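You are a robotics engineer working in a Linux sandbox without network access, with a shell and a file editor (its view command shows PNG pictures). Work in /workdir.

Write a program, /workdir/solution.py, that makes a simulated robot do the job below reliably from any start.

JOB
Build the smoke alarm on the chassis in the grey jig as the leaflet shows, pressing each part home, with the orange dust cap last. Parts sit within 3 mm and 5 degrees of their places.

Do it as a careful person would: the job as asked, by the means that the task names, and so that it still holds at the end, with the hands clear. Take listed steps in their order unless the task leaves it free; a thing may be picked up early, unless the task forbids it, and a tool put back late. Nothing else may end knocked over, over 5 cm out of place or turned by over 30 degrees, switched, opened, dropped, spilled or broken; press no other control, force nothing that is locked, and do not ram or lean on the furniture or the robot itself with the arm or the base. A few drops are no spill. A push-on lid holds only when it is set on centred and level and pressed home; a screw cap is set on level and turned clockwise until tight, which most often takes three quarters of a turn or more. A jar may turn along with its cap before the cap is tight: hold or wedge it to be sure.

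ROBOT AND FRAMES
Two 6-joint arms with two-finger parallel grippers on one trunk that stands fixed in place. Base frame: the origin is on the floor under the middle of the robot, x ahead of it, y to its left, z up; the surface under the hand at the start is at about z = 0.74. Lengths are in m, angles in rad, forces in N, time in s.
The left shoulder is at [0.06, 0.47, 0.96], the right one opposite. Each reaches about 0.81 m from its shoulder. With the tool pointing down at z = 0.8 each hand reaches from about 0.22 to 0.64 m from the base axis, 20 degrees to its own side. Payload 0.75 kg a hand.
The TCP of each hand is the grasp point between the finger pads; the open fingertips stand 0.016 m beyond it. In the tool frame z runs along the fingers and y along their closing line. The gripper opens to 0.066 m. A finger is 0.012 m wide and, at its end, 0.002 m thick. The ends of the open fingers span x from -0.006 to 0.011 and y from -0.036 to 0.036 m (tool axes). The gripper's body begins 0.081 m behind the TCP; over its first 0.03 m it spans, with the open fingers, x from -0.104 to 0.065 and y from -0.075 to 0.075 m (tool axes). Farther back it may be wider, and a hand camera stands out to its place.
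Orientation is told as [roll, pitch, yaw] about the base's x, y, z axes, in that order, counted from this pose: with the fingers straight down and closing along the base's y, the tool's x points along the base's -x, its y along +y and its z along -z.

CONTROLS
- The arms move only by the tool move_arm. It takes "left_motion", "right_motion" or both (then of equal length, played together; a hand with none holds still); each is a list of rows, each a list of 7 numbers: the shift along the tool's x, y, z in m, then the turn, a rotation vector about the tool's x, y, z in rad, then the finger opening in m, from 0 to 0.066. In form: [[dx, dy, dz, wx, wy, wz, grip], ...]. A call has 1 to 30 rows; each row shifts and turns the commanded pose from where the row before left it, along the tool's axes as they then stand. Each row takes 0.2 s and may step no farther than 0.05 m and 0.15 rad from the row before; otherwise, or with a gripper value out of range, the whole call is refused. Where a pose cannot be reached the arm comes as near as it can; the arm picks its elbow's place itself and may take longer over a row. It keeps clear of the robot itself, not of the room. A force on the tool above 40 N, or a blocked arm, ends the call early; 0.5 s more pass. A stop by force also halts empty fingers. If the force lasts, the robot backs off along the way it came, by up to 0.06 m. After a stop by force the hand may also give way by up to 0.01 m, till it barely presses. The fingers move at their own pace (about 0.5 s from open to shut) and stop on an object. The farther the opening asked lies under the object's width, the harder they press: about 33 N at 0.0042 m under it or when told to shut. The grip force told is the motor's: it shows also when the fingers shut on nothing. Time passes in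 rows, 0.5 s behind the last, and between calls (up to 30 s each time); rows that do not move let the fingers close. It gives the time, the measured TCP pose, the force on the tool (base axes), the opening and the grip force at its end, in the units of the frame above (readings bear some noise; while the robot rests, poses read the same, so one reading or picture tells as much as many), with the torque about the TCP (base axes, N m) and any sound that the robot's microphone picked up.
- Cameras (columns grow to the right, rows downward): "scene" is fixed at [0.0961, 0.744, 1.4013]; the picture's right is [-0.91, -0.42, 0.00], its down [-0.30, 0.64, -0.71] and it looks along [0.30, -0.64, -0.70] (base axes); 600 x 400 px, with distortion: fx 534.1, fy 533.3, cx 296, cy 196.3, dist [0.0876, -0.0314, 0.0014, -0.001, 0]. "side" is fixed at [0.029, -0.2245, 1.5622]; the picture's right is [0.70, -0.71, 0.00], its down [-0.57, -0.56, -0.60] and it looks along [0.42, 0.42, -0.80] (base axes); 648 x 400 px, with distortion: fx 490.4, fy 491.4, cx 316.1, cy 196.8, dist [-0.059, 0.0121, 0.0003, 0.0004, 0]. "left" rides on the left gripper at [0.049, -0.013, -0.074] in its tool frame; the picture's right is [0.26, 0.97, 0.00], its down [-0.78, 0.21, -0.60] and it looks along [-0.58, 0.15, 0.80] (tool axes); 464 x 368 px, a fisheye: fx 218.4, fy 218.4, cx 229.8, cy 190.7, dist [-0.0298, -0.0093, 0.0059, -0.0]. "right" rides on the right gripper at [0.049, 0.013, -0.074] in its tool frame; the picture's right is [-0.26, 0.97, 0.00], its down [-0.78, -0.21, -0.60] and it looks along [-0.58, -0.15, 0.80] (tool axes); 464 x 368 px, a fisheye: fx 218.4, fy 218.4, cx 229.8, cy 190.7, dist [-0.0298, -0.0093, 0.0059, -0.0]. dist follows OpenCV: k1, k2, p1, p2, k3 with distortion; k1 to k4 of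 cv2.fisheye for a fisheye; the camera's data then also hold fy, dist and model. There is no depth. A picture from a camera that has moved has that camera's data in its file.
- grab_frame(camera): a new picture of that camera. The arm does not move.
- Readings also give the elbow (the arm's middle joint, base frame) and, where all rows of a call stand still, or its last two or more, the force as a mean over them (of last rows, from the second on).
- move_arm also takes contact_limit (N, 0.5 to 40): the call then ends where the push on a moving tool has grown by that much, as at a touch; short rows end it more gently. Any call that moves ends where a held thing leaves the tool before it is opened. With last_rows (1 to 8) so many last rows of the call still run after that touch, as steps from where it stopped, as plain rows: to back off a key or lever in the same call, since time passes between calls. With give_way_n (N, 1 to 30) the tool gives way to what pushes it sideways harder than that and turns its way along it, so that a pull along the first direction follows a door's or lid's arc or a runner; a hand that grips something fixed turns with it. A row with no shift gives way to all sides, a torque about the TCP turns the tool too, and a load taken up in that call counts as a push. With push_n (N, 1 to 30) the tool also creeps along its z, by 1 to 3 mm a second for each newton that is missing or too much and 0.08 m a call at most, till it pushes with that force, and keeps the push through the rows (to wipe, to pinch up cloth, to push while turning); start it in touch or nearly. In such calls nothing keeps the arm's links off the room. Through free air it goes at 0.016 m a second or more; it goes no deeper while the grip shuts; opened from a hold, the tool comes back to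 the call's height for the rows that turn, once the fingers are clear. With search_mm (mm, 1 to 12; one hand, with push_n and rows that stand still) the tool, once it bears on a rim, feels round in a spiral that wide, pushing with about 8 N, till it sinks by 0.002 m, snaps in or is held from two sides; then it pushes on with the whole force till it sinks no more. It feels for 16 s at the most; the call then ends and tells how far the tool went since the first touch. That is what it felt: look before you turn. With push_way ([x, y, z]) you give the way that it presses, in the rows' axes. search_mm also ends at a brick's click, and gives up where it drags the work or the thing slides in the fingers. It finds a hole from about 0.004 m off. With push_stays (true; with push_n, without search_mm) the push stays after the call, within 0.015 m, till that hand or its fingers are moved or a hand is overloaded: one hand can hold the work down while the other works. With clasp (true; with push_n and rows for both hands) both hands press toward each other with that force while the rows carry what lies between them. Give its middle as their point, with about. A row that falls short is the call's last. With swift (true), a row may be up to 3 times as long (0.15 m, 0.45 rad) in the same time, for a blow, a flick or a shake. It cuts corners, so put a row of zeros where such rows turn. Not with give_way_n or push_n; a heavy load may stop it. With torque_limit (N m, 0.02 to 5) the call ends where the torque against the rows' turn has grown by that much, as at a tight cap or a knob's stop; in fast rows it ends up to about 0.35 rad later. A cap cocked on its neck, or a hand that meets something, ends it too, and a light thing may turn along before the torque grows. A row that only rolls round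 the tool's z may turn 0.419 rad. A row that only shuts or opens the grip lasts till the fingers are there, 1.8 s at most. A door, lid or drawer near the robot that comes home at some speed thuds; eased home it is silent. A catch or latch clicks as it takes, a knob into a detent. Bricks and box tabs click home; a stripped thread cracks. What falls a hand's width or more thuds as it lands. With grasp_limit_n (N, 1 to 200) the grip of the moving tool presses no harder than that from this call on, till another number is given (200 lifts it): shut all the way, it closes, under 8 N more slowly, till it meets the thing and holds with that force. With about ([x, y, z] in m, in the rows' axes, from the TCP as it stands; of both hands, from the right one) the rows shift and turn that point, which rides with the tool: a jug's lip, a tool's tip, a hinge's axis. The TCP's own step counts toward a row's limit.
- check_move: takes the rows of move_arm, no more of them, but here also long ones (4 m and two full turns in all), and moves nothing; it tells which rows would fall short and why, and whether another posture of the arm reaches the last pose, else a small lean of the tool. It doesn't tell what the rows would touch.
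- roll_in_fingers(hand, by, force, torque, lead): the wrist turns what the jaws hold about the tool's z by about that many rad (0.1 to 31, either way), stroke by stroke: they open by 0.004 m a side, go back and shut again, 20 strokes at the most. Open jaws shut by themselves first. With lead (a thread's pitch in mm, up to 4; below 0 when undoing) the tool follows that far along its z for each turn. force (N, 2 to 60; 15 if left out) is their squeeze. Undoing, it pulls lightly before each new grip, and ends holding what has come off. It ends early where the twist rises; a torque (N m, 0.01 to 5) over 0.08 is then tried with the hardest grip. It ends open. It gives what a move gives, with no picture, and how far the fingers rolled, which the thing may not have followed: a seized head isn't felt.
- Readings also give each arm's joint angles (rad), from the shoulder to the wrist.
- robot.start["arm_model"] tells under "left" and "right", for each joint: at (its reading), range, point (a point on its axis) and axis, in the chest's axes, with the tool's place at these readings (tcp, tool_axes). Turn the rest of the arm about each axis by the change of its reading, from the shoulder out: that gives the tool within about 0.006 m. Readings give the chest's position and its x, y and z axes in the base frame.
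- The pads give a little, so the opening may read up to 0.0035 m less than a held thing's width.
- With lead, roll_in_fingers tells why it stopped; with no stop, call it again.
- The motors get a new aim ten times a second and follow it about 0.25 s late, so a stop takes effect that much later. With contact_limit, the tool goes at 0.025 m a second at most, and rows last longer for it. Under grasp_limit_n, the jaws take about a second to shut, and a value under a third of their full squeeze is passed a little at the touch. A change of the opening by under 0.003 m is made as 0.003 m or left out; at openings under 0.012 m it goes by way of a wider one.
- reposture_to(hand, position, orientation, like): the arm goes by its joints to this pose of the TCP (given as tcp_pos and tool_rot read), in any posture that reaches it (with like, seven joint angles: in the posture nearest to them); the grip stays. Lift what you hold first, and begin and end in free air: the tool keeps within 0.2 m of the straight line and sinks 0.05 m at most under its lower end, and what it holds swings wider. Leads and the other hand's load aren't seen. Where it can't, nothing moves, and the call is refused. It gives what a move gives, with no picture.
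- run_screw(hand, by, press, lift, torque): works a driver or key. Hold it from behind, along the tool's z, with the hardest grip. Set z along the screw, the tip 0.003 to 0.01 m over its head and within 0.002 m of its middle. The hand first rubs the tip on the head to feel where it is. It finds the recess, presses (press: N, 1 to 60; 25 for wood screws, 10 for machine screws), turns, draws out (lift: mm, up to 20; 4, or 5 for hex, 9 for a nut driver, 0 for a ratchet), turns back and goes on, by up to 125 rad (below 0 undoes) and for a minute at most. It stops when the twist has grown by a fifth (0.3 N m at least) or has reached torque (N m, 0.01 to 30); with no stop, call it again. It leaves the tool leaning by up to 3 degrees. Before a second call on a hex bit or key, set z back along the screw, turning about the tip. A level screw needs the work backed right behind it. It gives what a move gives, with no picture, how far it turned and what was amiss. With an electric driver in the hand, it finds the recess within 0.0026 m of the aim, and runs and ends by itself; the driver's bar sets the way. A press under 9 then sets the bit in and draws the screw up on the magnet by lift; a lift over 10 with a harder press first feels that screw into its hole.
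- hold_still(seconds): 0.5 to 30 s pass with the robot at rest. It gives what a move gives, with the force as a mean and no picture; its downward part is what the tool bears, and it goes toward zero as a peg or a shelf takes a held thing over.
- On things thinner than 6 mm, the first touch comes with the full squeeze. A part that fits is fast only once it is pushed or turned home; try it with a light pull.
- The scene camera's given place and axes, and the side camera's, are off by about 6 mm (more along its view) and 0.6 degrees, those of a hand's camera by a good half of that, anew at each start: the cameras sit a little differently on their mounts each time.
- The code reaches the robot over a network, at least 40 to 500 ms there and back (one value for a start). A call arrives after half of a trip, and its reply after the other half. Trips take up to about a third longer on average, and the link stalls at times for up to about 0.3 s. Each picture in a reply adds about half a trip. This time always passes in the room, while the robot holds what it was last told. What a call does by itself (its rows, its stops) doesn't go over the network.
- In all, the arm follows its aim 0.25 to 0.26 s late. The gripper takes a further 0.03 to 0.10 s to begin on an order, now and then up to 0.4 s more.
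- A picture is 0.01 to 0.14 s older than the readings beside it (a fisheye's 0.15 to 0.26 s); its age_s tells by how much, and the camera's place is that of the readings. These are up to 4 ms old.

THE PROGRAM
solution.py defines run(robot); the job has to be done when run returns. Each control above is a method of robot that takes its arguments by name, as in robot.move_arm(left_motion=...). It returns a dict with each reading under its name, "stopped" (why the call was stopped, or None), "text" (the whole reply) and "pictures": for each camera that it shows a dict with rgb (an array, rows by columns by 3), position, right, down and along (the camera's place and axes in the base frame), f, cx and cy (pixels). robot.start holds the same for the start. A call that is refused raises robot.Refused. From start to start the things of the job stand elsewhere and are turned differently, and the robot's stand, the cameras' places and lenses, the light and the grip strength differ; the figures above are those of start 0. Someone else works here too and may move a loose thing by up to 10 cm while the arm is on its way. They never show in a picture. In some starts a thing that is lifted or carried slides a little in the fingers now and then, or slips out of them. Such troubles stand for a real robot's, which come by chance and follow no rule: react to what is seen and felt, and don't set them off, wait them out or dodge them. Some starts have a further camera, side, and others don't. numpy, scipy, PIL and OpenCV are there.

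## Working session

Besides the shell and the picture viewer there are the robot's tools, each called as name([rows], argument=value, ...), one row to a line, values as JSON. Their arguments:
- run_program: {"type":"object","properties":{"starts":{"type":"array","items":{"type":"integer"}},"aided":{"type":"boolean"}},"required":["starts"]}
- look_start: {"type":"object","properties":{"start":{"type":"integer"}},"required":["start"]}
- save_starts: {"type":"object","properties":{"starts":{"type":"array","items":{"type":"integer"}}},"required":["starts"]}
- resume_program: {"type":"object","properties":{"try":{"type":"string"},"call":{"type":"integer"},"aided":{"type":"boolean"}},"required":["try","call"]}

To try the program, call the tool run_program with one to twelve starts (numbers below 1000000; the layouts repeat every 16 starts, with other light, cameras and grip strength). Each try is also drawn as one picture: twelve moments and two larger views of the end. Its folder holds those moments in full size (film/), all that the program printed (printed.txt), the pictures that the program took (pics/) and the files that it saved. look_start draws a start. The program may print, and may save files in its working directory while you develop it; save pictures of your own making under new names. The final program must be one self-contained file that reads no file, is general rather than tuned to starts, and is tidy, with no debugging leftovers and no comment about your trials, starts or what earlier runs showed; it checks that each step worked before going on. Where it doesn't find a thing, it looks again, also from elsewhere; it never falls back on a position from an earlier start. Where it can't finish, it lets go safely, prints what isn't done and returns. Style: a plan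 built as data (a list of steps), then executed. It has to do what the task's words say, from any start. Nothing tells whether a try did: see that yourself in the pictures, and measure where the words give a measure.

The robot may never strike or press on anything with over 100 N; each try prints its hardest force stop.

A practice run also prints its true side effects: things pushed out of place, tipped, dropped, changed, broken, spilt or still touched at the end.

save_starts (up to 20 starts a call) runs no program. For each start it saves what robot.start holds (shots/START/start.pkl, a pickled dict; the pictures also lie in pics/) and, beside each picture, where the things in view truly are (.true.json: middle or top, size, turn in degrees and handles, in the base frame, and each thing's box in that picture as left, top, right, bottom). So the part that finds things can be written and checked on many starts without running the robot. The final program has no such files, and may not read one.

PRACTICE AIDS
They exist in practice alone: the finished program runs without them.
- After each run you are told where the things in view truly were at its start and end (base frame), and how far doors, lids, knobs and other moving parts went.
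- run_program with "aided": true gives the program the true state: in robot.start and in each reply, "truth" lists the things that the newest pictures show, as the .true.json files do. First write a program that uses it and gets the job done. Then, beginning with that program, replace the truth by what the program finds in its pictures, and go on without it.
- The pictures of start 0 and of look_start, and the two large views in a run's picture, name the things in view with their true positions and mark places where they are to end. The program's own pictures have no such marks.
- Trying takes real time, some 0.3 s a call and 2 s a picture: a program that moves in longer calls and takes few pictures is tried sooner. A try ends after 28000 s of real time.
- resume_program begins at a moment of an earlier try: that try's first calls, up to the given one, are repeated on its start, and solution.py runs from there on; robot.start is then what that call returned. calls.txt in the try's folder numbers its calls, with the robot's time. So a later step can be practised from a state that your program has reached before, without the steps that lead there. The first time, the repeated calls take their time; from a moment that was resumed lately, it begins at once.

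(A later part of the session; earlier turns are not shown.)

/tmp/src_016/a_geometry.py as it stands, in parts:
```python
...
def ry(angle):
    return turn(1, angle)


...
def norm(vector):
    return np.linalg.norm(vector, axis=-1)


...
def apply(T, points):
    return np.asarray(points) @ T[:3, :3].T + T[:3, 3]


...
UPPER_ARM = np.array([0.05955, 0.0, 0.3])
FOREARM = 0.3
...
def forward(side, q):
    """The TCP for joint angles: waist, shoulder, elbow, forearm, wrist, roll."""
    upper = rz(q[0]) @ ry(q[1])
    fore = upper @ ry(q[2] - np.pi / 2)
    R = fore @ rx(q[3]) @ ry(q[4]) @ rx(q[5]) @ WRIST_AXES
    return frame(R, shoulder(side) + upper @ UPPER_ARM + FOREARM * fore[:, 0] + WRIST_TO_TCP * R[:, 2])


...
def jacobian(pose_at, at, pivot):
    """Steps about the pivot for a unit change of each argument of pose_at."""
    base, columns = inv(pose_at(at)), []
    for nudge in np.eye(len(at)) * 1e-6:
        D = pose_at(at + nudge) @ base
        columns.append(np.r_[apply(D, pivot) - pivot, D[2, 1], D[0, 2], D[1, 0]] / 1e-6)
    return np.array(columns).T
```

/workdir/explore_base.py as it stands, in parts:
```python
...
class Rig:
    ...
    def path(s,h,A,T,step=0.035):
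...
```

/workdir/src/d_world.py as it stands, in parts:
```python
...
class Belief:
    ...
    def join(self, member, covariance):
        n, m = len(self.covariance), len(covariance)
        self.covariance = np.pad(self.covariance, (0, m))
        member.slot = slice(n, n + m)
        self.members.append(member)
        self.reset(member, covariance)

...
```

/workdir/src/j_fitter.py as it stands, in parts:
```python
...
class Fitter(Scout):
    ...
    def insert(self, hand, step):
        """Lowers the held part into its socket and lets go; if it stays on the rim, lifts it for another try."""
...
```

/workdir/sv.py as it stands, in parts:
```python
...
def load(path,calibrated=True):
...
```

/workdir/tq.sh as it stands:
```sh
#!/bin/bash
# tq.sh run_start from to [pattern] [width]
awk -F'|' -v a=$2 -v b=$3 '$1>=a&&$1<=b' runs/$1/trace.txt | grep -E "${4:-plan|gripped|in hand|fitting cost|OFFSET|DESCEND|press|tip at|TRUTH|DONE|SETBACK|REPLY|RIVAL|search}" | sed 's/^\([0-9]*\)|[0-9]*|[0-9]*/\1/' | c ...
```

```bash
cd /workdir && cat src/d_world.py; cat x0.py
```

```text
from c_models import *  # dev

# ---------------------------------------------------------------- what is known, and how well


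class Belief:
    """One Kalman filter over the errors of the arms and the poses of the things."""

    def __init__(self):
        self.covariance = np.zeros((0, 0))
        self.members = []

    def join(self, member, covariance):
        n, m = len(self.covariance), len(covariance)
        self.covariance = np.pad(self.covariance, (0, m))
        member.slot = slice(n, n + m)
        self.members.append(member)
        self.reset(member, covariance)

    def reset(self, member, covariance):
        self.covariance[member.slot], self.covariance[:, member.slot] = 0, 0
        self.covariance[member.slot, member.slot] = covariance

    def widen(self, member, covariance):
        self.covariance[member.slot, member.slot] += covariance

    def rows(self, *blocks):
        """A measurement's Jacobian from pairs of a member and its block."""
        J = np.zeros((6, len(self.covariance)))
        for member, part in blocks:
            J[:, member.slot] += part
        return J

    def doubt(self, J):
        return J @ self.covariance @ J.T

    def surprise(self, J, information, pull):
        """The squared distance, in deviations, of a measurement from what was expected."""
        residual = np.linalg.lstsq(information, pull, rcond=1e-9)[0]
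        return residual @ np.linalg.solve(np.eye(6) + information @ self.doubt(J), pull)

    def update(self, J, information, pull):
        """Takes in a measurement given as its information and that times its residual."""
        gain = self.covariance @ J.T @ np.linalg.inv(np.eye(6) + information @ self.doubt(J))
        change = gain @ pull
        self.covariance = self.covariance - gain @ information @ J @ self.covariance
        self.covariance = (self.covariance + self.covariance.T) / 2
        for member in self.members:
            member.correct(change[member.slot])


class Thing:
    """A rigid thing. Its pose is in the base frame, or in the camera's frame of the hand that holds it."""

    def __init__(self, belief, kind):
        self.belief, self.kind, self.name = belief, kind, kind.name
        self.solids = kind.solids
        self.pose = self.holder = None
        self.fitted = self.identified = False
        belief.join(self, spread(0.1, 30))

    @property
    def middle(self):
        return apply(self.pose, self.kind.middle)

    def put(self, pose, covariance, holder=None):
        if self.kind.symmetry == 2 and not holder:
            pose = min(self.kind.alike(pose), key=lambda twin: twin[2, 0] + twin[2, 1])
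        self.pose, self.holder = pose, holder
        self.belief.reset(self, covariance)

    def correct(self, change):
        if self.pose is not None:
            self.pose = moved(self.pose, change, self.middle)

    def tie(self, carrier, pose, covariance):
        """Takes the thing as fixed to its carrier, at about that pose."""
        self.put(pose, spread(0.1, 30))
        lever = jacobian(lambda step: moved(carrier.pose, step, carrier.middle), np.zeros(6), self.middle)
        self.belief.update(self.belief.rows((self, np.eye(6)), (carrier, -lever)), np.linalg.inv(covariance), np.zeros(6))

    def world_pose(self):
        return self.holder.camera() @ self.pose if self.holder else self.pose

    def nearest_rest(self):
        """The nearest way of resting: the side that is down, and the rotation that lays it level."""
        R = self.pose[:3, :3]
        if self.kind.round:
            below = R.T @ -UP
            R = R @ rz(np.arctan2(-below[0], below[1]))
        down = min(self.kind.rests, key=lambda side: (R @ side)[2])
        return down, swing(R @ down, -UP)

    def rest_on(self, supports, limit=14):
        """Takes the thing as level, and as on one of the supports if any are named, if what was seen allows it."""
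        down, level = self.nearest_rest()
        bottom = self.middle[2] - ((self.kind.points - self.kind.middle) @ down).max()
        J = self.belief.rows((self, np.eye(6)))
        information = np.diag([0, 0, bool(supports) / (0.3 * MM), 1 / (0.4 * DEG), 1 / (0.4 * DEG), 0]) ** 2
        pulls = [information @ np.r_[0, 0, z - bottom, logm(level)] for z in supports or [bottom]]
        pull = min(pulls, key=lambda pull: self.belief.surprise(J, information, pull))
        trace("rest", self.name, [self.belief.surprise(J, information, p) for p in pulls], (bottom - TABLE) / MM, logm(level) / DEG)  # dev
        if self.belief.surprise(J, information, pull) < limit:
            self.belief.update(J, information, pull)


class View:
    """A picture with its lens and, from a hand's camera, that hand."""
    lenses = {}

    def __init__(self, picture, hand=None):
        key = picture["f"], picture["cx"], picture["cy"], picture["rgb"].shape
        if key not in View.lenses:
            View.lenses[key] = Lens(picture)
        self.lens, self.rgb, self.hand = View.lenses[key], picture["rgb"], hand
        axes = np.array([picture["right"], picture["down"], picture["along"]]).T
        self.stated = frame(Rotation.from_matrix(axes).as_matrix(), picture["position"])
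        if hand:
            self.joints = inverse(hand.side, self.stated @ inv(hand.mount))[0]
            self.fingers = finger_solids(hand.gap)

    @property
    def camera(self):
        return self.hand.camera(self.joints) if self.hand else self.stated

    @property
    def up(self):
        return self.camera[2, :3]

    def sight(self, point):
        return (point - self.camera[:3, 3]) / norm(point - self.camera[:3, 3])

    def sees(self, thing):
        return thing.pose is not None and thing.holder in (None, self.hand)

    def pose_of(self, thing):
        return thing.pose if thing.holder else inv(self.camera) @ thing.pose

    def rows(self, thing):
        """How the thing's pose in this picture depends on what is not known exactly."""
        if thing.holder:
            return thing.belief.rows((thing, np.eye(6)))
        into_camera = np.kron(np.eye(2), self.camera[:3, :3].T)
        arm = jacobian(lambda errors: self.hand.camera(self.joints, errors), self.hand.errors, thing.middle)
        return thing.belief.rows((thing, into_camera), (self.hand, -into_camera @ arm))

    def matcher(self, thing, pose, others, margin):
        bodies = [(other.solids, self.pose_of(other)) for other in others if other is not thing and self.sees(other)]
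        if thing is not self.hand.fingers:
            bodies.append((self.fingers, self.hand.fingers.pose))
        return Matcher(self, thing.solids, thing.kind.middle, pose, bodies, margin, UP if thing.kind.round else None)

    def match(self, thing, others=(), leeway=0):
        """Fits the thing near where it is expected."""
        expected = self.pose_of(thing)
        doubt = thing.belief.doubt(self.rows(thing)) + leeway
        pixels = self.lens.focal[0] / norm(apply(expected, thing.kind.middle)) * np.sqrt(
            np.trace(doubt[:3, :3]) / 2 + np.trace(doubt[3:, 3:]) * thing.kind.radius ** 2 / 4)
        reach = int(min(3 * pixels + 2, 70))
        matcher = self.matcher(thing, expected, others, 12 + reach)
        if not matcher.visible:
            return Fit(expected)
        start = matcher.slide(expected, reach)[0] if pixels > 5 and not thing.holder else expected
        levels = [COARSE] * int(pixels > 3) + [MEDIUM, FINE]
        covariance = 4 * doubt + spread(0.5 * MM, 0.5)
        fit = matcher.align(start, expected, covariance, levels)
        fit.pull = (fit.information + np.linalg.inv(covariance)) @ step_to(
            fit.pose, expected, apply(expected, thing.kind.middle))
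        trace_fit(self, thing, matcher, fit, expected, pixels, others, doubt)  # dev
        return fit

    def evidence(self, thing, fit):
        """A fit as a measurement, trusted no more than the thing's size in the picture warrants."""
        sight = apply(fit.pose, thing.kind.middle)
        distance = norm(sight)
        size = self.lens.focal[0] * thing.kind.radius / distance
        floor = spread(0.0012 * distance, (0.45 / size + 0.002) / DEG)
        floor[:3, :3] += np.outer(sight, sight) * (1.2 * distance / self.lens.focal[0] / thing.kind.girth + 0.001) ** 2
        tilt = (140 if thing.kind.slender else 35) / size ** 2
        floor[3:, 3:] += (np.eye(3) - np.outer(sight, sight) / distance ** 2) * tilt ** 2
        soften = np.linalg.inv(np.eye(6) + fit.information @ floor * (4 if thing is self.hand.held else 1))
        return self.rows(thing), soften @ fit.information, soften @ fit.pull

    def shift(self, thing, fit):
        """By how many pixels a fit lies from where the thing was expected."""
        before, after = (self.lens.project(apply(T, thing.kind.points)) for T in (self.pose_of(thing), fit.pose))
        return np.median(norm(after - before))

    def accept(self, thing, fit):
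        thing.belief.update(*self.evidence(thing, fit))

    def observe(self, thing, others=(), least=0.45):
        """Refines the thing's pose from this picture; tells whether it was there."""
        fit = self.match(thing, others)
        if fit.score >= least:
            self.accept(thing, fit)
        return fit.score >= least

    def recognise(self, thing, place, others, reach, support=TABLE):
        """The best fit of the thing about a place, in any way that it can rest; upside down is less likely."""
        poses = [inv(self.camera) @ pose for pose in thing.kind.ways_to_rest(place, support)]
        pixels = int(min(reach * self.lens.focal[0] / norm(apply(poses[0], thing.kind.middle)), 90))
        matcher = self.matcher(thing, poses[0], others, 25 + pixels)
        tries = sorted([matcher.slide(pose, pixels) for pose in poses if matcher.visible], key=lambda found: -found[1])
        fits, sides = [Fit(poses[0])], set()
        for rank, (pose, _) in enumerate(tries):
            side = tuple(np.round(self.up @ pose[:3, :3]))
            if rank > 2 and side in sides:
                continue
            sides.add(side)
            matcher = self.matcher(thing, pose, others, 16)
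            if matcher.visible:
                fits.append(matcher.align(pose, pose, spread(6 * MM, 15), [COARSE, MEDIUM, FINE]))
                fits[-1].spill = matcher.spill(fits[-1].pose) if thing.kind.slender else 0.0
        trace("  recognise", thing.name, [(f.score, f.proof) for f in fits[1:]]); self.fits = fits[1:]  # dev
        return max(fits, key=lambda fit: fit.proof * (0.88 if self.up @ fit.pose[:3, 2] < -0.7 else 1))

    def adopt(self, thing, fit):
        """Takes a fit as all that is known of the thing."""
        thing.put(self.camera @ fit.pose, spread(40 * MM, 12))
        fit.pull = np.zeros(6)
        self.accept(thing, fit)
NAMES={BOARD:'small circuit board',SENSOR:'yellow light sensor',EMITTER:'blue light emitter',CELL:'lithium cell',HORN:'brass horn',CHAMBER:'smoke chamber',SCREEN:'insect screen',PIPE:'red light pipe',PLUNGER:'test plunger',COVER:'alarm cover',CAP:'orange dust cap',CHASSIS:'alarm chassis'}
class Spy:
    "keeps the truth that comes with replies"
    def __init__(s,robot): s.r=robot; s.start=robot.start; s.truth={}; s.note(robot.start); s.Refused=robot.Refused
    def note(s,r):
        for t in r.get('truth') or []: s.truth[t['name']]=t
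        return r
    def __getattr__(s,k): return lambda **kw: s.note(getattr(s.r,k)(**kw))
NAMES[HOLDER]='pink parts holder'; NAMES[REST]='pink board rest'
def trace_truth(job,part):
    T=job.hands[0].robot.truth; t=T.get(NAMES[part.kind]); c=T.get('alarm chassis'); P=part.world_pose(); mid=apply(P,part.kind.middle)
    if not(t and c): return trace('est',part.name,(mid-TABLE*UP)/MM,P[:3,2])
    off=job.base.pose[:3,3]-c['centre']; off[2]=0
    trace('  truth' if part.holder else 'TRUTH',part.name,(np.array(t['centre'])-TABLE*UP)/MM,t['yaw'],t['tilt'],'est-truth',((mid-off-t['centre'])/MM).round(1),'z axis',P[:3,2])
def trace_survey(job,views):
    pack=lambda v:dict(side=v.hand.side,rgb=v.rgb,joints=v.joints,gap=OPEN,stated=v.stated); R=job.hands[0].robot
    pickle.dump(dict(start={k:v for k,v in R.start.items() if k!='truth'},views=[pack(v) for v in views],extra=[],hands={h.side:(h.errors,h.mount,h.fingers.pose) for h in job.hands},cov=job.belief.covariance,base=job.base.pose,truth=R.truth),open('survey.pkl','wb'))
COVERS=[(0.559, 0.332), (0.501, 0.235), (0.454, 0.165), (0.464, 0.299), (0.505, 0.164), (0.475, 0.271), (0.423, 0.304), (0.52, 0.26), (0.577, 0.119), (0.522, 0.134), (0.59, 0.214), (0.547, 0.242), (0.544, 0.36), (0.528, 0.314), (0.563, 0.219), (0.503, 0.245)]
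SUB={}
def dev_plan(job,plan):
    t=job.hands[0].robot.truth.get('alarm cover')
    if not t: return plan
    lay=int(norm(np.array(COVERS)-t['centre'][:2]).argmin())
    return [plan[i] for i in SUB.get(lay,range(len(plan)))]
class Cap(BaseException): pass
def dev_fit(job):
    fit=job.fit; adv=job.advance; n0=[0]
    def advance(step):
        if _T.n>650 or _T.n-n0[0]>170: raise Cap()
        adv(step)
    job.advance=advance
    def f(step):
        n0[0]=_T.n; t0=_T.t
        try:
            try: fit(step)
            except Cap: raise Setback('dev cap')
        except Setback as e:
            trace_end()
            if not SUB: raise
            print('FAILED',step.kind.name,e); job.withdraw()
        print('%s %d/%.0f'%(step.kind.name.split()[-1][:4],_T.n-n0[0],_T.t-t0),end='; ')
        trace_end()
    return f
```

```bash
cd /workdir && ./tq.sh 029_start44 105 150 'plan|gripped|in hand|fitting cost|OFFSET|DESCEND|press|tip at|TRUTH|DONE|SETBACK|REPLY|RIVAL|search|DEPTH|seek|truth' 150 | head -80; cat runs/029_start44/printed.txt | cut -c1-400
```

```text
106 gripped 10.9 hand in part [-1.65 -1.25 9.43] [-1.24 -1.22 -0.45] lean 38.41
108 in hand [0.52 0.44 -0.3] [-0.78 -0 -0.62] 10.9
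108   truth blue emitter [308 242 40] -155 90 est-truth [0.3 0.8 -5.6] z axis [0.43 -0.9 -0]
111 TRUTH blue emitter [408 158 8] -20 0 est-truth [0.1 0.1 -0] z axis [-0 -0 1]
111 plan blue emitter left cost 0.68 0.6 via False
114 gripped 10.9 hand in part [-0.63 -0.99 8.8] [0.66 -0.04 1.2] lean 4.02
116 in hand [-0.12 -0.08 -1.16] [-0.06 -0 -1] 10.9
116   truth blue emitter [407 159 36] -21 0 est-truth [-0.6 -0 0.5] z axis [-0 0.01 1]
116 fitting cost 1.47 lean 3.68
117 OFFSET [-1.26 0.52 36.05] 0.23 False
117   truth blue emitter [526 140 66] 90 1 est-truth [-0.8 0.6 0.4] z axis [-0 -0.01 1]
118 OFFSET [-1.87 0.6 21.57] 0.59 False
118   truth blue emitter [525 140 52] 90 1 est-truth [-0.3 0.6 -0.1] z axis [0.01 -0.01 1]
118 DESCEND [0 0 0]
119 OFFSET [-0.2 -0.44 19.5] 0.34 False
119   truth blue emitter [527 139 50] 90 1 est-truth [-0.6 0.6 -0.1] z axis [0 -0 1]
120 OFFSET [0.75 0.06 14.6] 0.34 False
120   truth blue emitter [528 140 45] 90 1 est-truth [-0.7 0.1 -0] z axis [-0.01 0 1]
121 OFFSET [-1.19 0.5 10.1] 0.68 False
121   truth blue emitter [526 140 41] 90 1 est-truth [-0.6 0.6 -0.5] z axis [0.01 0 1]
122 OFFSET [1.96 -0.96 7.16] 0.57 False
122   truth blue emitter [529 138 38] 90 1 est-truth [-0.5 1.1 -0.5] z axis [-0.01 0.01 1]
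123 OFFSET [1.2 -0.4 7] 0.46 False
123   truth blue emitter [528 139 37] 90 1 est-truth [-0.2 0.7 0.4] z axis [-0 0.01 1]
124 OFFSET [0.56 0.26 6.37] 0.43 False
124   truth blue emitter [528 140 37] 90 1 est-truth [-0.8 0.3 -0.2] z axis [-0 0 1]
125 OFFSET [0.32 0.31 6.16] 0.44 False
125   truth blue emitter [527 140 37] 90 1 est-truth [-0 0.3 -0.4] z axis [-0 0 1]
126 OFFSET [-0.89 -0.22 2.95] 0.91 False
126   truth blue emitter [526 139 33] 90 1 est-truth [-0.1 0.8 0.3] z axis [0.01 0 1]
127 OFFSET [0.57 0.03 2.7] 0.71 False
127   truth blue emitter [527 139 33] 90 1 est-truth [0.3 1 0.1] z axis [0.01 0 1]
128 OFFSET [0.71 -0.12 2.03] 0.62 False
128   truth blue emitter [527 139 32] 90 1 est-truth [0.4 0.9 0.4] z axis [0 0 1]
129 OFFSET [0.89 -0.06 0.43] 0.53 False
129   truth blue emitter [528 139 31] 90 1 est-truth [0.6 -0.1 -0.2] z axis [0 0 1]
130 OFFSET [0.91 -0.03 0.28] 0.44 False
130   truth blue emitter [528 139 31] 90 1 est-truth [0.6 -0.1 -0.3] z axis [-0 0.01 1]
131 OFFSET [0.9 -0.03 0.21] 0.39 False
131   truth blue emitter [528 139 31] 90 1 est-truth [0.6 -0.1 -0.4] z axis [-0 0.01 1]
132 OFFSET [0.89 -0.06 0.23] 0.4 False
132   truth blue emitter [528 139 31] 90 1 est-truth [0.6 -0.1 -0.4] z axis [-0 0.01 1]
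133 OFFSET [3.21 -1.68 4.59] 0.6 False
133   truth blue emitter [531 137 35] 90 1 est-truth [-1.1 1.3 -0] z axis [-0.01 0.01 1]
133 press 13 [-3.8 3.2 12.1]
134 DEPTH [4.62 -2.96 6.3] False
134   truth blue emitter [531 137 36] 90 1 est-truth [0.3 0.1 0.7] z axis [-0 0.02 1]
134 REPLY the left tool went since the first touch: [0.0008, -0.0006, -0.0013]
134 seek 16.25 [6.9 -2.9 9.2] False
135 DEPTH [10.25 -6.35 2.49] False
135   truth blue emitter [536 134 33] 90 1 est-truth [-0.5 -0.1 -0.1] z axis [-0.05 0.04 1]
135 press 20 [6.4 -3.9 21]
136 DEPTH [9.74 -5.85 2.2] False
136   truth blue emitter [536 134 33] 90 4 est-truth [0.1 0.4 -0.4] z axis [-0.05 0.04 1]
136 press 27 [2.2 -0.1 23.3]
137 DEPTH [8.15 -5.75 0.15] False
137   truth blue emitter [535 134 33] 90 9 est-truth [-0.4 0.5 -2.4] z axis [-0.04 0.04 1]
139 TRUTH blue emitter [529 137 30] 76 90 est-truth [0.1 -0.2 -0.1] z axis [-0.97 0.23 0.01]
139 plan blue emitter left cost 16.21 3.77 via [317 189 748]
142 gripped 10.9 hand in part [-0.32 -1.11 9.64] [-0.27 0.41 -0.29] lean 40.17
144 in hand [-0.24 0.21 -0.21] [-0.72 -0 -0.69] 10.9
144   truth blue emitter [530 138 57] 75 89 est-truth [-0.9 0.4 -0.6] z axis [-0.97 0.22 0.07]
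150 search blue emitter []
boar 26/168; sens 34/188; Stopped, because dev cap. Not fitted: blue emitter, cell, horn, smoke chamber, insect screen, light pipe, test plunger, cover, dust cap
```

```bash
cd /workdir && ./tq.sh 029_start44 118 138 'creep|OFFSET|press|seek|repost|mv|REPLY|DEPTH' 170 | head -80; cat src/z_*.py 2>/dev/null | head -60; ls src; cat build.py
```

```text
118 OFFSET [-1.87 0.6 21.57] 0.59 False
118     creep 0 [-1.9 0.6 25.6] 0.02 lag [0 0 0] [-7.5 5.4 1.8]
119 OFFSET [-0.2 -0.44 19.5] 0.34 False
119     creep 1 [-0.2 -0.4 23.5] -0.02 lag [-0.7 0.6 -0.8] [-3.5 2.5 0.5]
119     creep 2 [1.1 -0.5 21.4] -0.12 lag [-1.7 0.7 -1.8] [1.8 -0.1 0.9]
120 OFFSET [0.75 0.06 14.6] 0.34 False
120     creep 3 [0.8 0.1 18.6] -0.18 lag [-1.9 0.7 -2.1] [1.9 -1.9 1.2]
120     creep 4 [-2.2 1.7 14.4] -0.31 lag [0.4 -0.8 -0.3] [-9.1 5.7 0.1]
121 OFFSET [-1.19 0.5 10.1] 0.68 False
121     creep 5 [-1.2 0.5 14.1] -0.31 lag [0.5 -0.6 0] [-6.5 4.5 1.4]
121     creep 6 [-0.9 1.1 12.4] -0.28 lag [0.8 -1.3 0.5] [-7.7 6 2.6]
122 OFFSET [1.96 -0.96 7.16] 0.57 False
122     creep 7 [2 -1 11.2] -0.05 lag [-1.5 0.1 1.8] [2.6 -2.5 -0.2]
122     creep 8 [1.1 -0.5 11.1] -0.02 lag [-1.5 0 1.8] [1.5 -1.2 0]
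123 OFFSET [1.2 -0.4 7] 0.46 False
123     creep 9 [1.2 -0.4 11] -0.09 lag [-2 0.3 1.8] [2.6 -1.5 0.1]
123     creep 10 [0.4 0.3 10.7] -0.05 lag [-1.8 -0.2 2.1] [0.8 -0.5 -0.2]
124 OFFSET [0.56 0.26 6.37] 0.43 False
124     creep 11 [0.6 0.3 10.4] -0.09 lag [-2.1 -0.4 1.2] [1.8 -2.2 1.1]
124     creep 12 [0.2 0.4 10.1] 0.13 lag [-2 -0.7 0.4] [-1.6 1 0.6]
125 OFFSET [0.32 0.31 6.16] 0.44 False
125     creep 13 [0.3 0.3 10.2] 0.14 lag [-2.2 -0.9 -0.3] [-3.2 3.2 1.9]
125     creep 14 [0.2 0.4 9.8] 0.17 lag [-2.2 -1.2 -1] [-5.4 3.3 1.3]
126 OFFSET [-0.89 -0.22 2.95] 0.91 False
126     creep 15 [-0.9 -0.2 6.9] 0.06 lag [-1.6 -0.8 1] [-8 5.7 1.6]
126     creep 16 [-1.6 -0.4 6.9] 0.08 lag [-0.5 -0.5 0] [-8.1 6.4 1.5]
127 OFFSET [0.57 0.03 2.7] 0.71 False
127     creep 17 [0.6 0 6.7] 0.05 lag [-1.4 -0.6 0.6] [-3.7 2.8 2]
127     creep 18 [0.6 -0.1 6.5] 0.03 lag [-1.4 -0.5 -0.2] [-2.5 2.3 1.1]
128 OFFSET [0.71 -0.12 2.03] 0.62 False
128     creep 19 [0.7 -0.1 6] 0.03 lag [-1.8 -0.6 -1] [-3.7 3 2.5]
128     creep 20 [0.7 -0.5 5.7] 0.01 lag [-2.1 -0.1 -1.7] [1.5 -1.1 1.1]
129 OFFSET [0.89 -0.06 0.43] 0.53 False
129     creep 21 [0.9 -0.1 4.4] 0.08 lag [-2.9 -0.1 -1.6] [2.9 -2.6 3.4]
129     creep 22 [0.5 -0.1 4.4] 0.07 lag [-2.9 0 -2.7] [4.2 -3.8 5.9]
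130 OFFSET [0.91 -0.03 0.28] 0.44 False
130     creep 23 [0.9 -0 4.3] 0.11 lag [-3.3 -0.1 -3.7] [4.1 -3.5 7.7]
130     creep 24 [0.5 -0 4.3] 0.1 lag [-3.2 -0.1 -5] [4.6 -4.5 8.5]
131 OFFSET [0.9 -0.03 0.21] 0.39 False
131     creep 25 [0.9 -0 4.2] 0.14 lag [-3.6 0 -6] [3.4 -2.9 7.5]
131     creep 26 [0.5 0 4.3] 0.13 lag [-3.2 -0.1 -7.3] [2.4 -2.6 9.9]
132 OFFSET [0.89 -0.06 0.23] 0.4 False
132     creep 27 [0.9 -0.1 4.2] 0.12 lag [-3.6 -0 -8.3] [-1.6 1.2 10.3]
133 OFFSET [3.21 -1.68 4.59] 0.6 False
133 press 13 [-3.8 3.2 12.1]
134 DEPTH [4.62 -2.96 6.3] False
134 REPLY the left tool went since the first touch: [0.0008, -0.0006, -0.0013]
134 seek 16.25 [6.9 -2.9 9.2] False
134 reposture [4.92 -3.94 14.42] [-4.8 3.2 0.3]
135 DEPTH [10.25 -6.35 2.49] False
135 press 20 [6.4 -3.9 21]
136 DEPTH [9.74 -5.85 2.2] False
136 press 27 [2.2 -0.1 23.3]
137 DEPTH [8.15 -5.75 0.15] False
137     mv l 4 [528.2 137.6 53.8] err [-2.2 0.7 -5] [0.2 0.6 0] F [0.2 0.9 -2.8]
137     mv l 6 [540.2 135.2 89.6] err [0.1 1.9 -1.4] [0.3 0.2 0.2] F [-1.7 1.4 -2.6]
138     mv l 17 [525.7 139.9 68.6] err [-1 -1.5 -2.6] [-0.1 0 -0.3] F [7.6 -4.9 -2.8]
a_geometry.py
b_vision.py
c_models.py
d_world.py
e_hand.py
f_planner.py
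g_survey.py
h_bench.py
i_scout.py
j_fitter.py
"python build.py [final | experiment.py]"
import glob,sys,re
final=sys.argv[1:]==['final']
out=[]
for f in sorted(glob.glob('/workdir/src/?_*.py')):
    L=[l for l in open(f) if not(l.startswith('from ') and l.rstrip().endswith('# dev')) and not(final and l.rstrip().endswith('# dev'))]
    out.append(''.join(L).strip('\n'))
if not final:
    out.append(open('/workdir/dev.py').read())
    for f in sys.argv[1:]: out.append(open(f).read())
open('/workdir/solution.py','w').write('\n\n\n'.join(out).rstrip('\n')+'\n')
```

```bash
cd /workdir && cat dev.py; ls runs/029_start44 | head -20; cat src/a_geometry.py | sed -n 60,152p
```

```text
import pickle, time, os, traceback
class _T:
    f=None; n=0; t=0; views=[]; moves=[]; shots=[]; c0=time.process_time(); save=True
def _fmt(a):
    if isinstance(a,(float,np.floating)): return ('%.2f'%a).rstrip('0').rstrip('.')
    if isinstance(a,np.ndarray) and a.ndim==0: return _fmt(float(a))
    if isinstance(a,(list,tuple,np.ndarray)): return '['+' '.join(_fmt(x) for x in a)+']'
    return str(a)
def trace(*a):
    if _T.f is None: _T.f=open('trace.txt','w')
    print('%d|%.0f|%.0f'%(_T.n,_T.t,time.process_time()-_T.c0),*map(_fmt,a),file=_T.f,flush=True)
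def trace_view(view):
    _T.n+=1; view.n=_T.n
def trace_fit(view,thing,matcher,fit,expected,pixels,others=(),doubt=None):
    _T.shots.append(dict(n=view.n,name=thing.name,held=bool(thing.holder),expected=expected,doubt=doubt,pose=fit.pose,camera=view.camera,gap=view.hand.gap,side=view.hand.side,fingers=view.hand.fingers.pose,edges=fit.edges,colour=fit.colour,others=[(o.name,view.pose_of(o)) for o in others if o is not thing and view.sees(o)]))
    d=step_to(fit.pose,expected,apply(expected,thing.kind.middle)); R=view.camera[:3,:3]
    trace('  fit',view.n,thing.name,'held' if thing.holder else '','px',pixels,'e',fit.edges,'c',fit.colour,'d',(R@d[:3]/MM).round(1),(R@d[3:]/DEG).round(1))
    if _T.save and hasattr(matcher,'adapted'):
        P=100*matcher.paint(matcher.drawn(fit.pose),2,0.2)**(1/GAMMA)
        os.makedirs('fits',exist_ok=True)
        cv2.imwrite('fits/%03d_%s.jpg'%(view.n,thing.name.split()[-1]),np.clip(np.hstack([matcher.real,P])[:,:,::-1]*1.25,0,255).astype(np.uint8),[1,92])
def trace_move(hand,before,path,command,heading,stopped,free):
    d=step_to(hand.pose(),hand.pose(path[-1]),hand.pose()[:3,3])
    _T.moves.append(dict(side=hand.side,before=before,goal=path[-1],c0=command[0],c1=command[-1],heading=heading,after=hand.joints,n=len(path),stopped=stopped,free=free,force=hand.force,held=hand.held and hand.held.name))
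    trace('    mv',hand.side[0],len(path),((hand.pose()[:3,3]-TABLE*UP)/MM).round(1),'err',(d[:3]/MM).round(1),(d[3:]/DEG).round(1),'F',hand.force)
def trace_reply(reply):
    _T.t=reply['time_s']; e=extra(reply)
    if e: trace('REPLY',e[:300])
def extra(reply):
    return ' / '.join(l for l in reply['text'].split('\n') if l and not l.startswith(('time_s','left_','right_','chest','left joints','right joints','truth','stops so far')))
def trace_end():
    pickle.dump(_T.moves,open('moves.pkl','wb')); pickle.dump(_T.shots,open('fits.pkl','wb'))
calls.txt
film
film.png
fits
fits.pkl
moves.pkl
pics
printed.txt
solution.py
survey.pkl
trace.txt
    return np.arctan2(norm(np.cross(a, b)), np.dot(a, b))


def swing(a, b):
    """The smallest rotation that takes direction a to direction b."""
    axis = np.cross(a, b)
    if norm(axis) < 1e-9:
        axis = np.cross(a, [0.6, 0.48, 0.64])
    return expm(axis / norm(axis) * angle_between(a, b))


def frame(R=np.eye(3), p=(0, 0, 0)):
    R, p = np.asarray(R), np.asarray(p)
    T = np.zeros(np.broadcast_shapes(R.shape[:-2], p.shape[:-1]) + (4, 4))
    T[..., :3, :3], T[..., :3, 3], T[..., 3, 3] = R, p, 1
    return T


def inv(T):
    return frame(T[:3, :3].T, -T[:3, :3].T @ T[:3, 3])


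def apply(T, points):
    return np.asarray(points) @ T[:3, :3].T + T[:3, 3]


def shifted(T, by):
    return frame(p=by) @ T


def raised(T, by):
    return shifted(T, by * UP)


def moved(T, step, pivot):
    """T after a step of three shifts and three turns about the pivot."""
    R = expm(step[3:])
    return frame(R, pivot + step[:3] - R @ pivot) @ T


def step_to(T, origin, pivot):
    """The step about the pivot that takes origin to T."""
    D = T @ inv(origin)
    return np.r_[apply(D, pivot) - pivot, logm(D[:3, :3])]


def spread(metres, degrees):
    """Covariance of a pose from one or three deviations of place and of turn."""
    return np.diag(np.r_[np.ones(3) * metres, np.ones(3) * degrees * DEG] ** 2)


# ---------------------------------------------------------------- kinematics

SIDE = {"left": -1, "right": 1}
UPPER_ARM = np.array([0.05955, 0.0, 0.3])
FOREARM = 0.3
WRIST_TO_TCP = 0.1997
WRIST_AXES = np.array([[0.0, 0, 1], [0, 1, 0], [-1, 0, 0]])


def shoulder(side):
    return np.array([0.06, -SIDE[side] * 0.47, 0.96])


def forward(side, q):
    """The TCP for joint angles: waist, shoulder, elbow, forearm, wrist, roll."""
    upper = rz(q[0]) @ ry(q[1])
    fore = upper @ ry(q[2] - np.pi / 2)
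    R = fore @ rx(q[3]) @ ry(q[4]) @ rx(q[5]) @ WRIST_AXES
    return frame(R, shoulder(side) + upper @ UPPER_ARM + FOREARM * fore[:, 0] + WRIST_TO_TCP * R[:, 2])


def inverse(side, T, longest=1.0):
    """Joint angles for one or many TCP poses, and the wrist's distance from the shoulder."""
    wrist = T[..., :3, 3] - WRIST_TO_TCP * T[..., :3, 2] - shoulder(side)
    reach, upper, crook = np.minimum(norm(wrist), longest), norm(UPPER_ARM), np.arctan2(UPPER_ARM[0], UPPER_ARM[2])
    lift = np.arccos(np.clip((upper ** 2 + reach ** 2 - FOREARM ** 2) / (2 * upper * reach), -1, 1))
    bend = np.arccos(np.clip((upper ** 2 + FOREARM ** 2 - reach ** 2) / (2 * upper * FOREARM), -1, 1))
    waist = np.arctan2(wrist[..., 1], wrist[..., 0])
    pitch = np.arccos(wrist[..., 2] / norm(wrist)) - lift - crook
    elbow = np.pi - bend + crook
    M = np.swapaxes(rz(waist) @ ry(pitch + elbow - np.pi / 2), -1, -2) @ T[..., :3, :3] @ WRIST_AXES.T
    return np.stack([waist, pitch, elbow, np.arctan2(M[..., 1, 0], -M[..., 2, 0]),
                     np.arccos(np.clip(M[..., 0, 0], -1, 1)), np.arctan2(M[..., 0, 1], M[..., 0, 2])], -1), reach


def jacobian(pose_at, at, pivot):
    """Steps about the pivot for a unit change of each argument of pose_at."""
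    base, columns = inv(pose_at(at)), []
    for nudge in np.eye(len(at)) * 1e-6:
        D = pose_at(at + nudge) @ base
        columns.append(np.r_[apply(D, pivot) - pivot, D[2, 1], D[0, 2], D[1, 0]] / 1e-6)
    return np.array(columns).T
```

```bash
cd /workdir && cat > t57.py <<'E'
import sys,pickle,glob,numpy as np
sys.path.insert(0,'src')
from a_geometry import *
def sag(q):
    elbow = UPPER_ARM @ ry(q[1])[0]
    hand = 0.8 * FOREARM * np.sin(q[1] + q[2]) + 0.06
    return np.array([0, 0.005 + 0.0275 * (elbow + hand), 0.03 * hand, 0, 0, 0])
np.set_printoptions(precision=2,suppress=True,linewidth=150)
for d in sorted(glob.glob('runs/029_*')):
    M=pickle.load(open(d+'/moves.pkl','rb'))
    for side in 'left','right':
        m=[x for x in M if x['side']==side and x['free'] and not x['stopped']]
        out=[]
        for j in range(6):
            mm=[x for x in m if x['heading'][j]!=0 and abs(x['after'][j]-x['before'][j])>0.004]
            off=np.array([x['c1'][j]-x['after'][j] for x in mm]); h=np.array([x['heading'][j] for x in mm]); s=np.array([sag(x['after'])[j] for x in mm])
            if j in (1,2):
                A=np.c_[-s,s*h]; c=np.linalg.lstsq(A,off,rcond=None)[0]; out.append('j%d g%.2f f%.2f r%.1f'%(j,c[0],c[1],1e3*np.std(off-A@c)))
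            else:
                A=np.c_[np.ones(len(h)),h]; c=np.linalg.lstsq(A,off,rcond=None)[0]*1e3; out.append('%.1f/%.1f'%(c[0],c[1]))
        print(d[-2:],side[0],len(m),' | '.join(out))
E
python t57.py
```

```text
42 l 135 -0.1/4.6 | j1 g1.00 f0.61 r5.0 | j2 g0.89 f0.71 r8.8 | 0.4/1.4 | -0.6/1.7 | -0.4/4.0
42 r 58 0.3/4.6 | j1 g1.03 f0.62 r6.8 | j2 g0.92 f0.83 r9.5 | 0.5/2.3 | -0.4/2.7 | -0.7/4.3
43 l 130 -0.3/5.9 | j1 g0.98 f0.60 r3.8 | j2 g0.90 f0.61 r5.8 | -0.1/2.4 | -0.2/1.5 | -0.2/4.2
43 r 31 -0.1/4.2 | j1 g1.02 f0.63 r5.2 | j2 g0.98 f1.02 r7.4 | -0.2/0.8 | -0.3/1.9 | 0.6/5.2
44 l 163 0.0/4.8 | j1 g1.00 f0.56 r6.3 | j2 g0.97 f0.63 r9.3 | -0.5/0.8 | 0.0/2.7 | -0.2/4.3
44 r 71 0.2/5.5 | j1 g0.87 f0.41 r5.0 | j2 g1.09 f0.62 r7.0 | 0.9/-1.7 | 0.4/1.0 | 0.0/5.5
45 l 157 -0.3/4.2 | j1 g1.02 f0.67 r3.8 | j2 g0.98 f0.82 r8.0 | 0.2/1.7 | -0.1/2.5 | -0.4/4.4
45 r 31 -0.2/4.2 | j1 g0.91 f0.49 r5.7 | j2 g0.95 f0.54 r9.0 | -0.6/0.9 | -0.7/1.4 | 0.9/5.8
46 l 202 -0.4/4.4 | j1 g0.96 f0.55 r5.4 | j2 g1.09 f0.82 r7.2 | -0.4/0.9 | 0.5/2.2 | -0.3/5.6
46 r 128 0.7/3.6 | j1 g0.94 f0.48 r5.3 | j2 g0.96 f0.70 r6.8 | 0.3/0.7 | -0.1/1.3 | 0.5/4.7
47 l 111 0.2/6.2 | j1 g0.99 f0.65 r4.5 | j2 g0.98 f0.60 r7.3 | 0.3/2.7 | 0.5/2.1 | -0.1/5.1
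47 r 49 0.1/4.4 | j1 g1.02 f0.63 r4.6 | j2 g0.88 f0.60 r4.9 | -1.3/3.7 | -0.5/2.3 | 1.1/3.6
48 l 135 0.1/5.2 | j1 g1.01 f0.70 r4.1 | j2 g0.96 f0.73 r6.8 | 0.1/1.5 | -0.1/2.0 | -0.2/4.0
48 r 11 -0.0/7.4 | j1 g1.12 f0.54 r6.7 | j2 g0.67 f1.06 r9.4 | 1.2/-1.6 | -2.1/3.8 | 1.0/4.7
49 l 126 -0.1/4.9 | j1 g0.98 f0.65 r3.2 | j2 g1.03 f0.72 r6.8 | 0.5/1.8 | 0.5/2.4 | -0.4/5.3
49 r 34 0.5/3.5 | j1 g0.97 f0.63 r4.4 | j2 g1.18 f0.56 r5.9 | 0.5/4.5 | 1.3/2.8 | -0.1/5.9
50 l 115 -0.1/4.2 | j1 g0.99 f0.63 r5.6 | j2 g0.84 f0.49 r9.2 | -0.1/3.8 | -0.2/1.7 | -0.4/4.7
50 r 116 0.3/3.5 | j1 g0.98 f0.64 r5.4 | j2 g0.97 f0.60 r9.4 | -0.9/1.1 | 0.2/2.0 | 0.8/3.0
54 l 150 0.1/5.2 | j1 g0.97 f0.62 r5.3 | j2 g1.04 f0.62 r8.4 | 0.3/2.1 | 0.6/2.8 | 0.0/4.8
54 r 53 0.3/4.9 | j1 g0.98 f0.58 r6.1 | j2 g1.02 f0.46 r10.1 | -0.8/0.7 | 0.7/3.1 | 0.4/3.8
55 l 204 0.1/4.8 | j1 g0.99 f0.66 r5.5 | j2 g0.96 f0.56 r8.4 | 0.2/2.0 | -0.3/0.6 | -0.4/4.3
55 r 19 0.3/5.8 | j1 g1.07 f0.59 r5.7 | j2 g0.64 f0.96 r9.2 | -1.1/3.2 | -2.0/-0.0 | 2.5/4.2
56 l 42 -0.7/5.5 | j1 g1.03 f0.67 r5.9 | j2 g0.92 f0.69 r6.5 | 0.1/3.1 | -0.9/1.4 | -0.2/4.8
56 r 225 0.1/6.1 | j1 g0.98 f0.61 r4.0 | j2 g0.95 f0.83 r7.4 | -0.2/2.8 | -0.2/2.4 | 0.6/6.0
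```

```bash
cd /workdir && cat > t57.py <<'E'
import sys,pickle,glob,numpy as np
sys.path.insert(0,'src')
from a_geometry import *
K=np.array([43.0, 265, 227, 10, 37, 10])
def sag(q):
    elbow = UPPER_ARM @ ry(q[1])[0]
    hand = 0.8 * FOREARM * np.sin(q[1] + q[2]) + 0.06
    return np.array([0, 0.005 + 0.0275 * (elbow + hand), 0.03 * hand, 0, 0, 0])
np.set_printoptions(precision=2,suppress=True,linewidth=150)
for d in sorted(glob.glob('runs/029_*')):
    M=pickle.load(open(d+'/moves.pkl','rb'))
    for side in 'left',:
        m=[x for x in M if x['side']==side and x['free'] and not x['stopped']]
        for x in m:
            J=jacobian(lambda q:forward(side,q),x['after'],forward(side,x['after'])[:3,3])
            x['tau']=-(J[:3].T@x['force'])/K
        out=[]
        for j in (1,2):
            mm=[x for x in m if x['heading'][j]!=0 and abs(x['after'][j]-x['before'][j])>0.004]
            tau=np.array([x['tau'][j] for x in mm]);off=np.array([x['c1'][j]-x['after'][j] for x in mm]); h=np.array([x['heading'][j] for x in mm]); s=np.array([sag(x['after'])[j] for x in mm])
            A=np.c_[s,s*h]; c=np.linalg.lstsq(A,tau,rcond=None)[0]; e=off+s-tau
            out.append('j%d g%.2f f%.2f r%.1f  believed-true %.1f+-%.1f'%(j,c[0],c[1],1e3*np.std(tau-A@c),1e3*e.mean(),1e3*e.std()))
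        print(d[-2:],side[0],len(m),' | '.join(out))
E
python t57.py
```

```text
42 l 135 j1 g-0.04 f0.03 r3.5  believed-true 3.3+-12.2 | j2 g-0.18 f0.84 r4.9  believed-true 2.2+-9.3
43 l 130 j1 g-0.04 f0.08 r3.0  believed-true 4.1+-9.7 | j2 g-0.21 f0.66 r4.7  believed-true 2.2+-6.8
44 l 163 j1 g-0.07 f0.02 r3.1  believed-true 3.8+-11.4 | j2 g-0.14 f0.90 r3.2  believed-true 1.5+-9.7
45 l 157 j1 g-0.06 f0.07 r3.8  believed-true 4.7+-11.6 | j2 g-0.27 f0.87 r4.9  believed-true 2.3+-7.6
46 l 202 j1 g-0.05 f-0.01 r3.4  believed-true 5.2+-11.2 | j2 g-0.18 f0.90 r4.5  believed-true 0.9+-7.3
47 l 111 j1 g-0.04 f0.09 r3.1  believed-true 4.3+-11.1 | j2 g-0.18 f0.73 r3.7  believed-true 1.4+-7.6
48 l 135 j1 g-0.04 f0.06 r3.2  believed-true 4.8+-12.1 | j2 g-0.22 f0.90 r3.6  believed-true 1.9+-6.7
49 l 126 j1 g-0.04 f0.06 r3.2  believed-true 4.0+-11.5 | j2 g-0.17 f0.76 r4.6  believed-true 1.1+-6.9
50 l 115 j1 g0.04 f0.02 r2.8  believed-true -0.9+-13.2 | j2 g-0.12 f0.91 r4.6  believed-true 0.3+-10.9
54 l 150 j1 g-0.06 f0.06 r3.2  believed-true 5.0+-11.4 | j2 g-0.25 f0.70 r4.5  believed-true 1.5+-9.0
55 l 204 j1 g-0.04 f0.07 r4.2  believed-true 4.8+-11.7 | j2 g-0.20 f0.79 r4.6  believed-true 1.7+-8.9
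56 l 42 j1 g-0.04 f0.09 r3.7  believed-true 4.4+-12.2 | j2 g-0.32 f0.75 r4.8  believed-true 3.3+-7.6
```

```bash
cd /workdir && sed -i 's/J=jacobian(lambda q:forward(side,q),x\[.after.\],forward(side,x\[.after.\])\[:3,3\])/J=jacobian(lambda q:forward(side,q),x["after"],apply(forward(side,x["after"]),(0,0,-float(sys.argv[1]))))/' t57.py && python t57.py 0.2 | head -6; python t57.py 0.1 | head -3
```

```text
42 l 135 j1 g-0.07 f0.25 r1.3  believed-true 3.0+-8.4 | j2 g-0.06 f0.29 r1.6  believed-true 1.6+-9.1
43 l 130 j1 g-0.06 f0.25 r1.0  believed-true 3.6+-7.2 | j2 g-0.05 f0.27 r1.6  believed-true 1.7+-6.1
44 l 163 j1 g-0.07 f0.26 r1.9  believed-true 2.8+-8.0 | j2 g-0.03 f0.29 r1.7  believed-true 0.3+-9.8
45 l 157 j1 g-0.07 f0.25 r1.1  believed-true 3.7+-8.3 | j2 g-0.07 f0.34 r1.7  believed-true 1.3+-8.5
46 l 202 j1 g-0.06 f0.24 r2.3  believed-true 3.8+-7.6 | j2 g-0.05 f0.29 r1.7  believed-true -0.7+-8.3
47 l 111 j1 g-0.07 f0.26 r1.2  believed-true 3.9+-8.3 | j2 g-0.03 f0.24 r1.5  believed-true 0.8+-7.8
42 l 135 j1 g-0.05 f0.14 r2.1  believed-true 3.2+-10.2 | j2 g-0.12 f0.56 r3.0  believed-true 1.9+-8.7
43 l 130 j1 g-0.05 f0.16 r1.7  believed-true 3.9+-8.3 | j2 g-0.13 f0.47 r3.0  believed-true 1.9+-6.0
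44 l 163 j1 g-0.07 f0.14 r2.3  believed-true 3.3+-9.5 | j2 g-0.09 f0.60 r2.2  believed-true 0.9+-9.3
```

```bash
cd /workdir && cat > t58.py <<'E'
import sys,pickle,glob,numpy as np
sys.path.insert(0,'src')
from a_geometry import *
K=np.array([43.0, 265, 227, 10, 37, 10])
def sag(q):
    elbow = UPPER_ARM @ ry(q[1])[0]
    hand = 0.8 * FOREARM * np.sin(q[1] + q[2]) + 0.06
    return np.array([0, 0.005 + 0.0275 * (elbow + hand), 0.03 * hand, 0, 0, 0])
np.set_printoptions(precision=2,suppress=True,linewidth=150)
for d in sorted(glob.glob('runs/029_*'))[:8]:
    M=pickle.load(open(d+'/moves.pkl','rb'))
    for side in 'left',:
        m=[x for x in M if x['side']==side]
        for x in m:
            J=jacobian(lambda q:forward(side,q),x['after'],apply(forward(side,x['after']),(0,0,-0.2)))
            x['tau']=-(J[:3].T@x['force'])/K
        P=[(a,b) for a,b in zip(m,m[1:]) if a['free'] and b['free'] and not a['stopped'] and not b['stopped'] and norm(a['after']-b['before'])<0.003 and norm(b['after']-b['before'])<float(sys.argv[1])]
        out=[]
        for j in (0,1,2):
            y=np.array([(b['c1']-b['c0']-b['after']+a['after'])[j] for a,b in P]); ds=np.array([(sag(b['after'])-sag(a['after']))[j] for a,b in P]); dt=np.array([(b['tau']-a['tau'])[j] for a,b in P])
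            dh=np.array([(b['heading']*(sag(b['after'])+0.004*(j==0))-a['heading']*(sag(a['after'])+0.004*(j==0)))[j] for a,b in P])
            y2=y+ds
            g=dt@y2/(dt@dt); f=dh@y2/(dh@dh)
            out.append('j%d gam %.2f r%.1f (heading f%.2f r%.1f)'%(j,g,1e3*np.std(y2-g*dt),f,1e3*np.std(y2-f*dh)))
        print(d[-2:],side[0],len(P),' | '.join(out))
E
python t58.py 0.4; python t58.py 9
```

```text
42 l 17 j0 gam 0.10 r4.1 (heading f0.89 r2.2) | j1 gam 2.25 r5.2 (heading f0.62 r3.8) | j2 gam 2.09 r6.5 (heading f0.73 r6.4)
43 l 15 j0 gam 0.23 r4.5 (heading f0.85 r2.8) | j1 gam 2.27 r4.5 (heading f0.61 r2.9) | j2 gam 2.28 r6.2 (heading f0.72 r6.0)
44 l 20 j0 gam 0.38 r6.5 (heading f0.99 r3.4) | j1 gam 2.77 r4.3 (heading f0.67 r3.9) | j2 gam 2.18 r7.4 (heading f0.66 r7.0)
45 l 19 j0 gam 0.28 r4.2 (heading f0.89 r1.7) | j1 gam 2.57 r3.9 (heading f0.74 r3.1) | j2 gam 2.10 r5.5 (heading f0.36 r6.9)
46 l 24 j0 gam 0.08 r8.3 (heading f1.19 r2.7) | j1 gam 1.86 r6.1 (heading f0.52 r4.3) | j2 gam 2.61 r8.3 (heading f0.76 r8.9)
47 l 15 j0 gam 0.11 r2.0 (heading f0.54 r1.5) | j1 gam 2.14 r4.2 (heading f0.68 r3.6) | j2 gam 2.10 r7.8 (heading f0.44 r8.6)
48 l 15 j0 gam 0.27 r3.7 (heading f0.93 r1.9) | j1 gam 1.97 r4.4 (heading f0.74 r2.8) | j2 gam 2.37 r5.4 (heading f0.77 r4.9)
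49 l 13 j0 gam 0.23 r3.7 (heading f1.00 r1.3) | j1 gam 2.63 r5.5 (heading f0.72 r2.8) | j2 gam 0.88 r7.0 (heading f0.50 r5.4)
42 l 52 j0 gam 0.28 r7.4 (heading f1.23 r2.5) | j1 gam 2.33 r6.1 (heading f0.59 r4.8) | j2 gam 2.55 r7.8 (heading f0.79 r8.6)
43 l 43 j0 gam 0.47 r7.5 (heading f1.40 r3.4) | j1 gam 2.28 r4.0 (heading f0.56 r3.4) | j2 gam 2.02 r6.4 (heading f0.72 r5.5)
44 l 94 j0 gam 0.44 r7.2 (heading f1.19 r3.7) | j1 gam 2.41 r6.4 (heading f0.57 r6.8) | j2 gam 2.09 r10.5 (heading f0.71 r9.9)
45 l 50 j0 gam 0.48 r5.7 (heading f1.11 r2.5) | j1 gam 2.59 r4.4 (heading f0.65 r3.9) | j2 gam 2.08 r7.2 (heading f0.77 r8.1)
46 l 113 j0 gam 0.31 r7.6 (heading f1.12 r2.7) | j1 gam 2.24 r6.0 (heading f0.51 r4.8) | j2 gam 2.17 r7.3 (heading f0.80 r7.4)
47 l 48 j0 gam 0.46 r6.6 (heading f1.44 r2.6) | j1 gam 2.47 r6.2 (heading f0.66 r4.2) | j2 gam 2.20 r7.8 (heading f0.67 r7.9)
48 l 44 j0 gam 0.33 r6.4 (heading f1.21 r2.7) | j1 gam 2.59 r5.5 (heading f0.66 r4.4) | j2 gam 1.96 r6.8 (heading f0.76 r6.5)
49 l 46 j0 gam 0.50 r5.4 (heading f1.15 r2.3) | j1 gam 2.62 r5.4 (heading f0.65 r3.4) | j2 gam 2.39 r6.6 (heading f0.82 r6.3)
```

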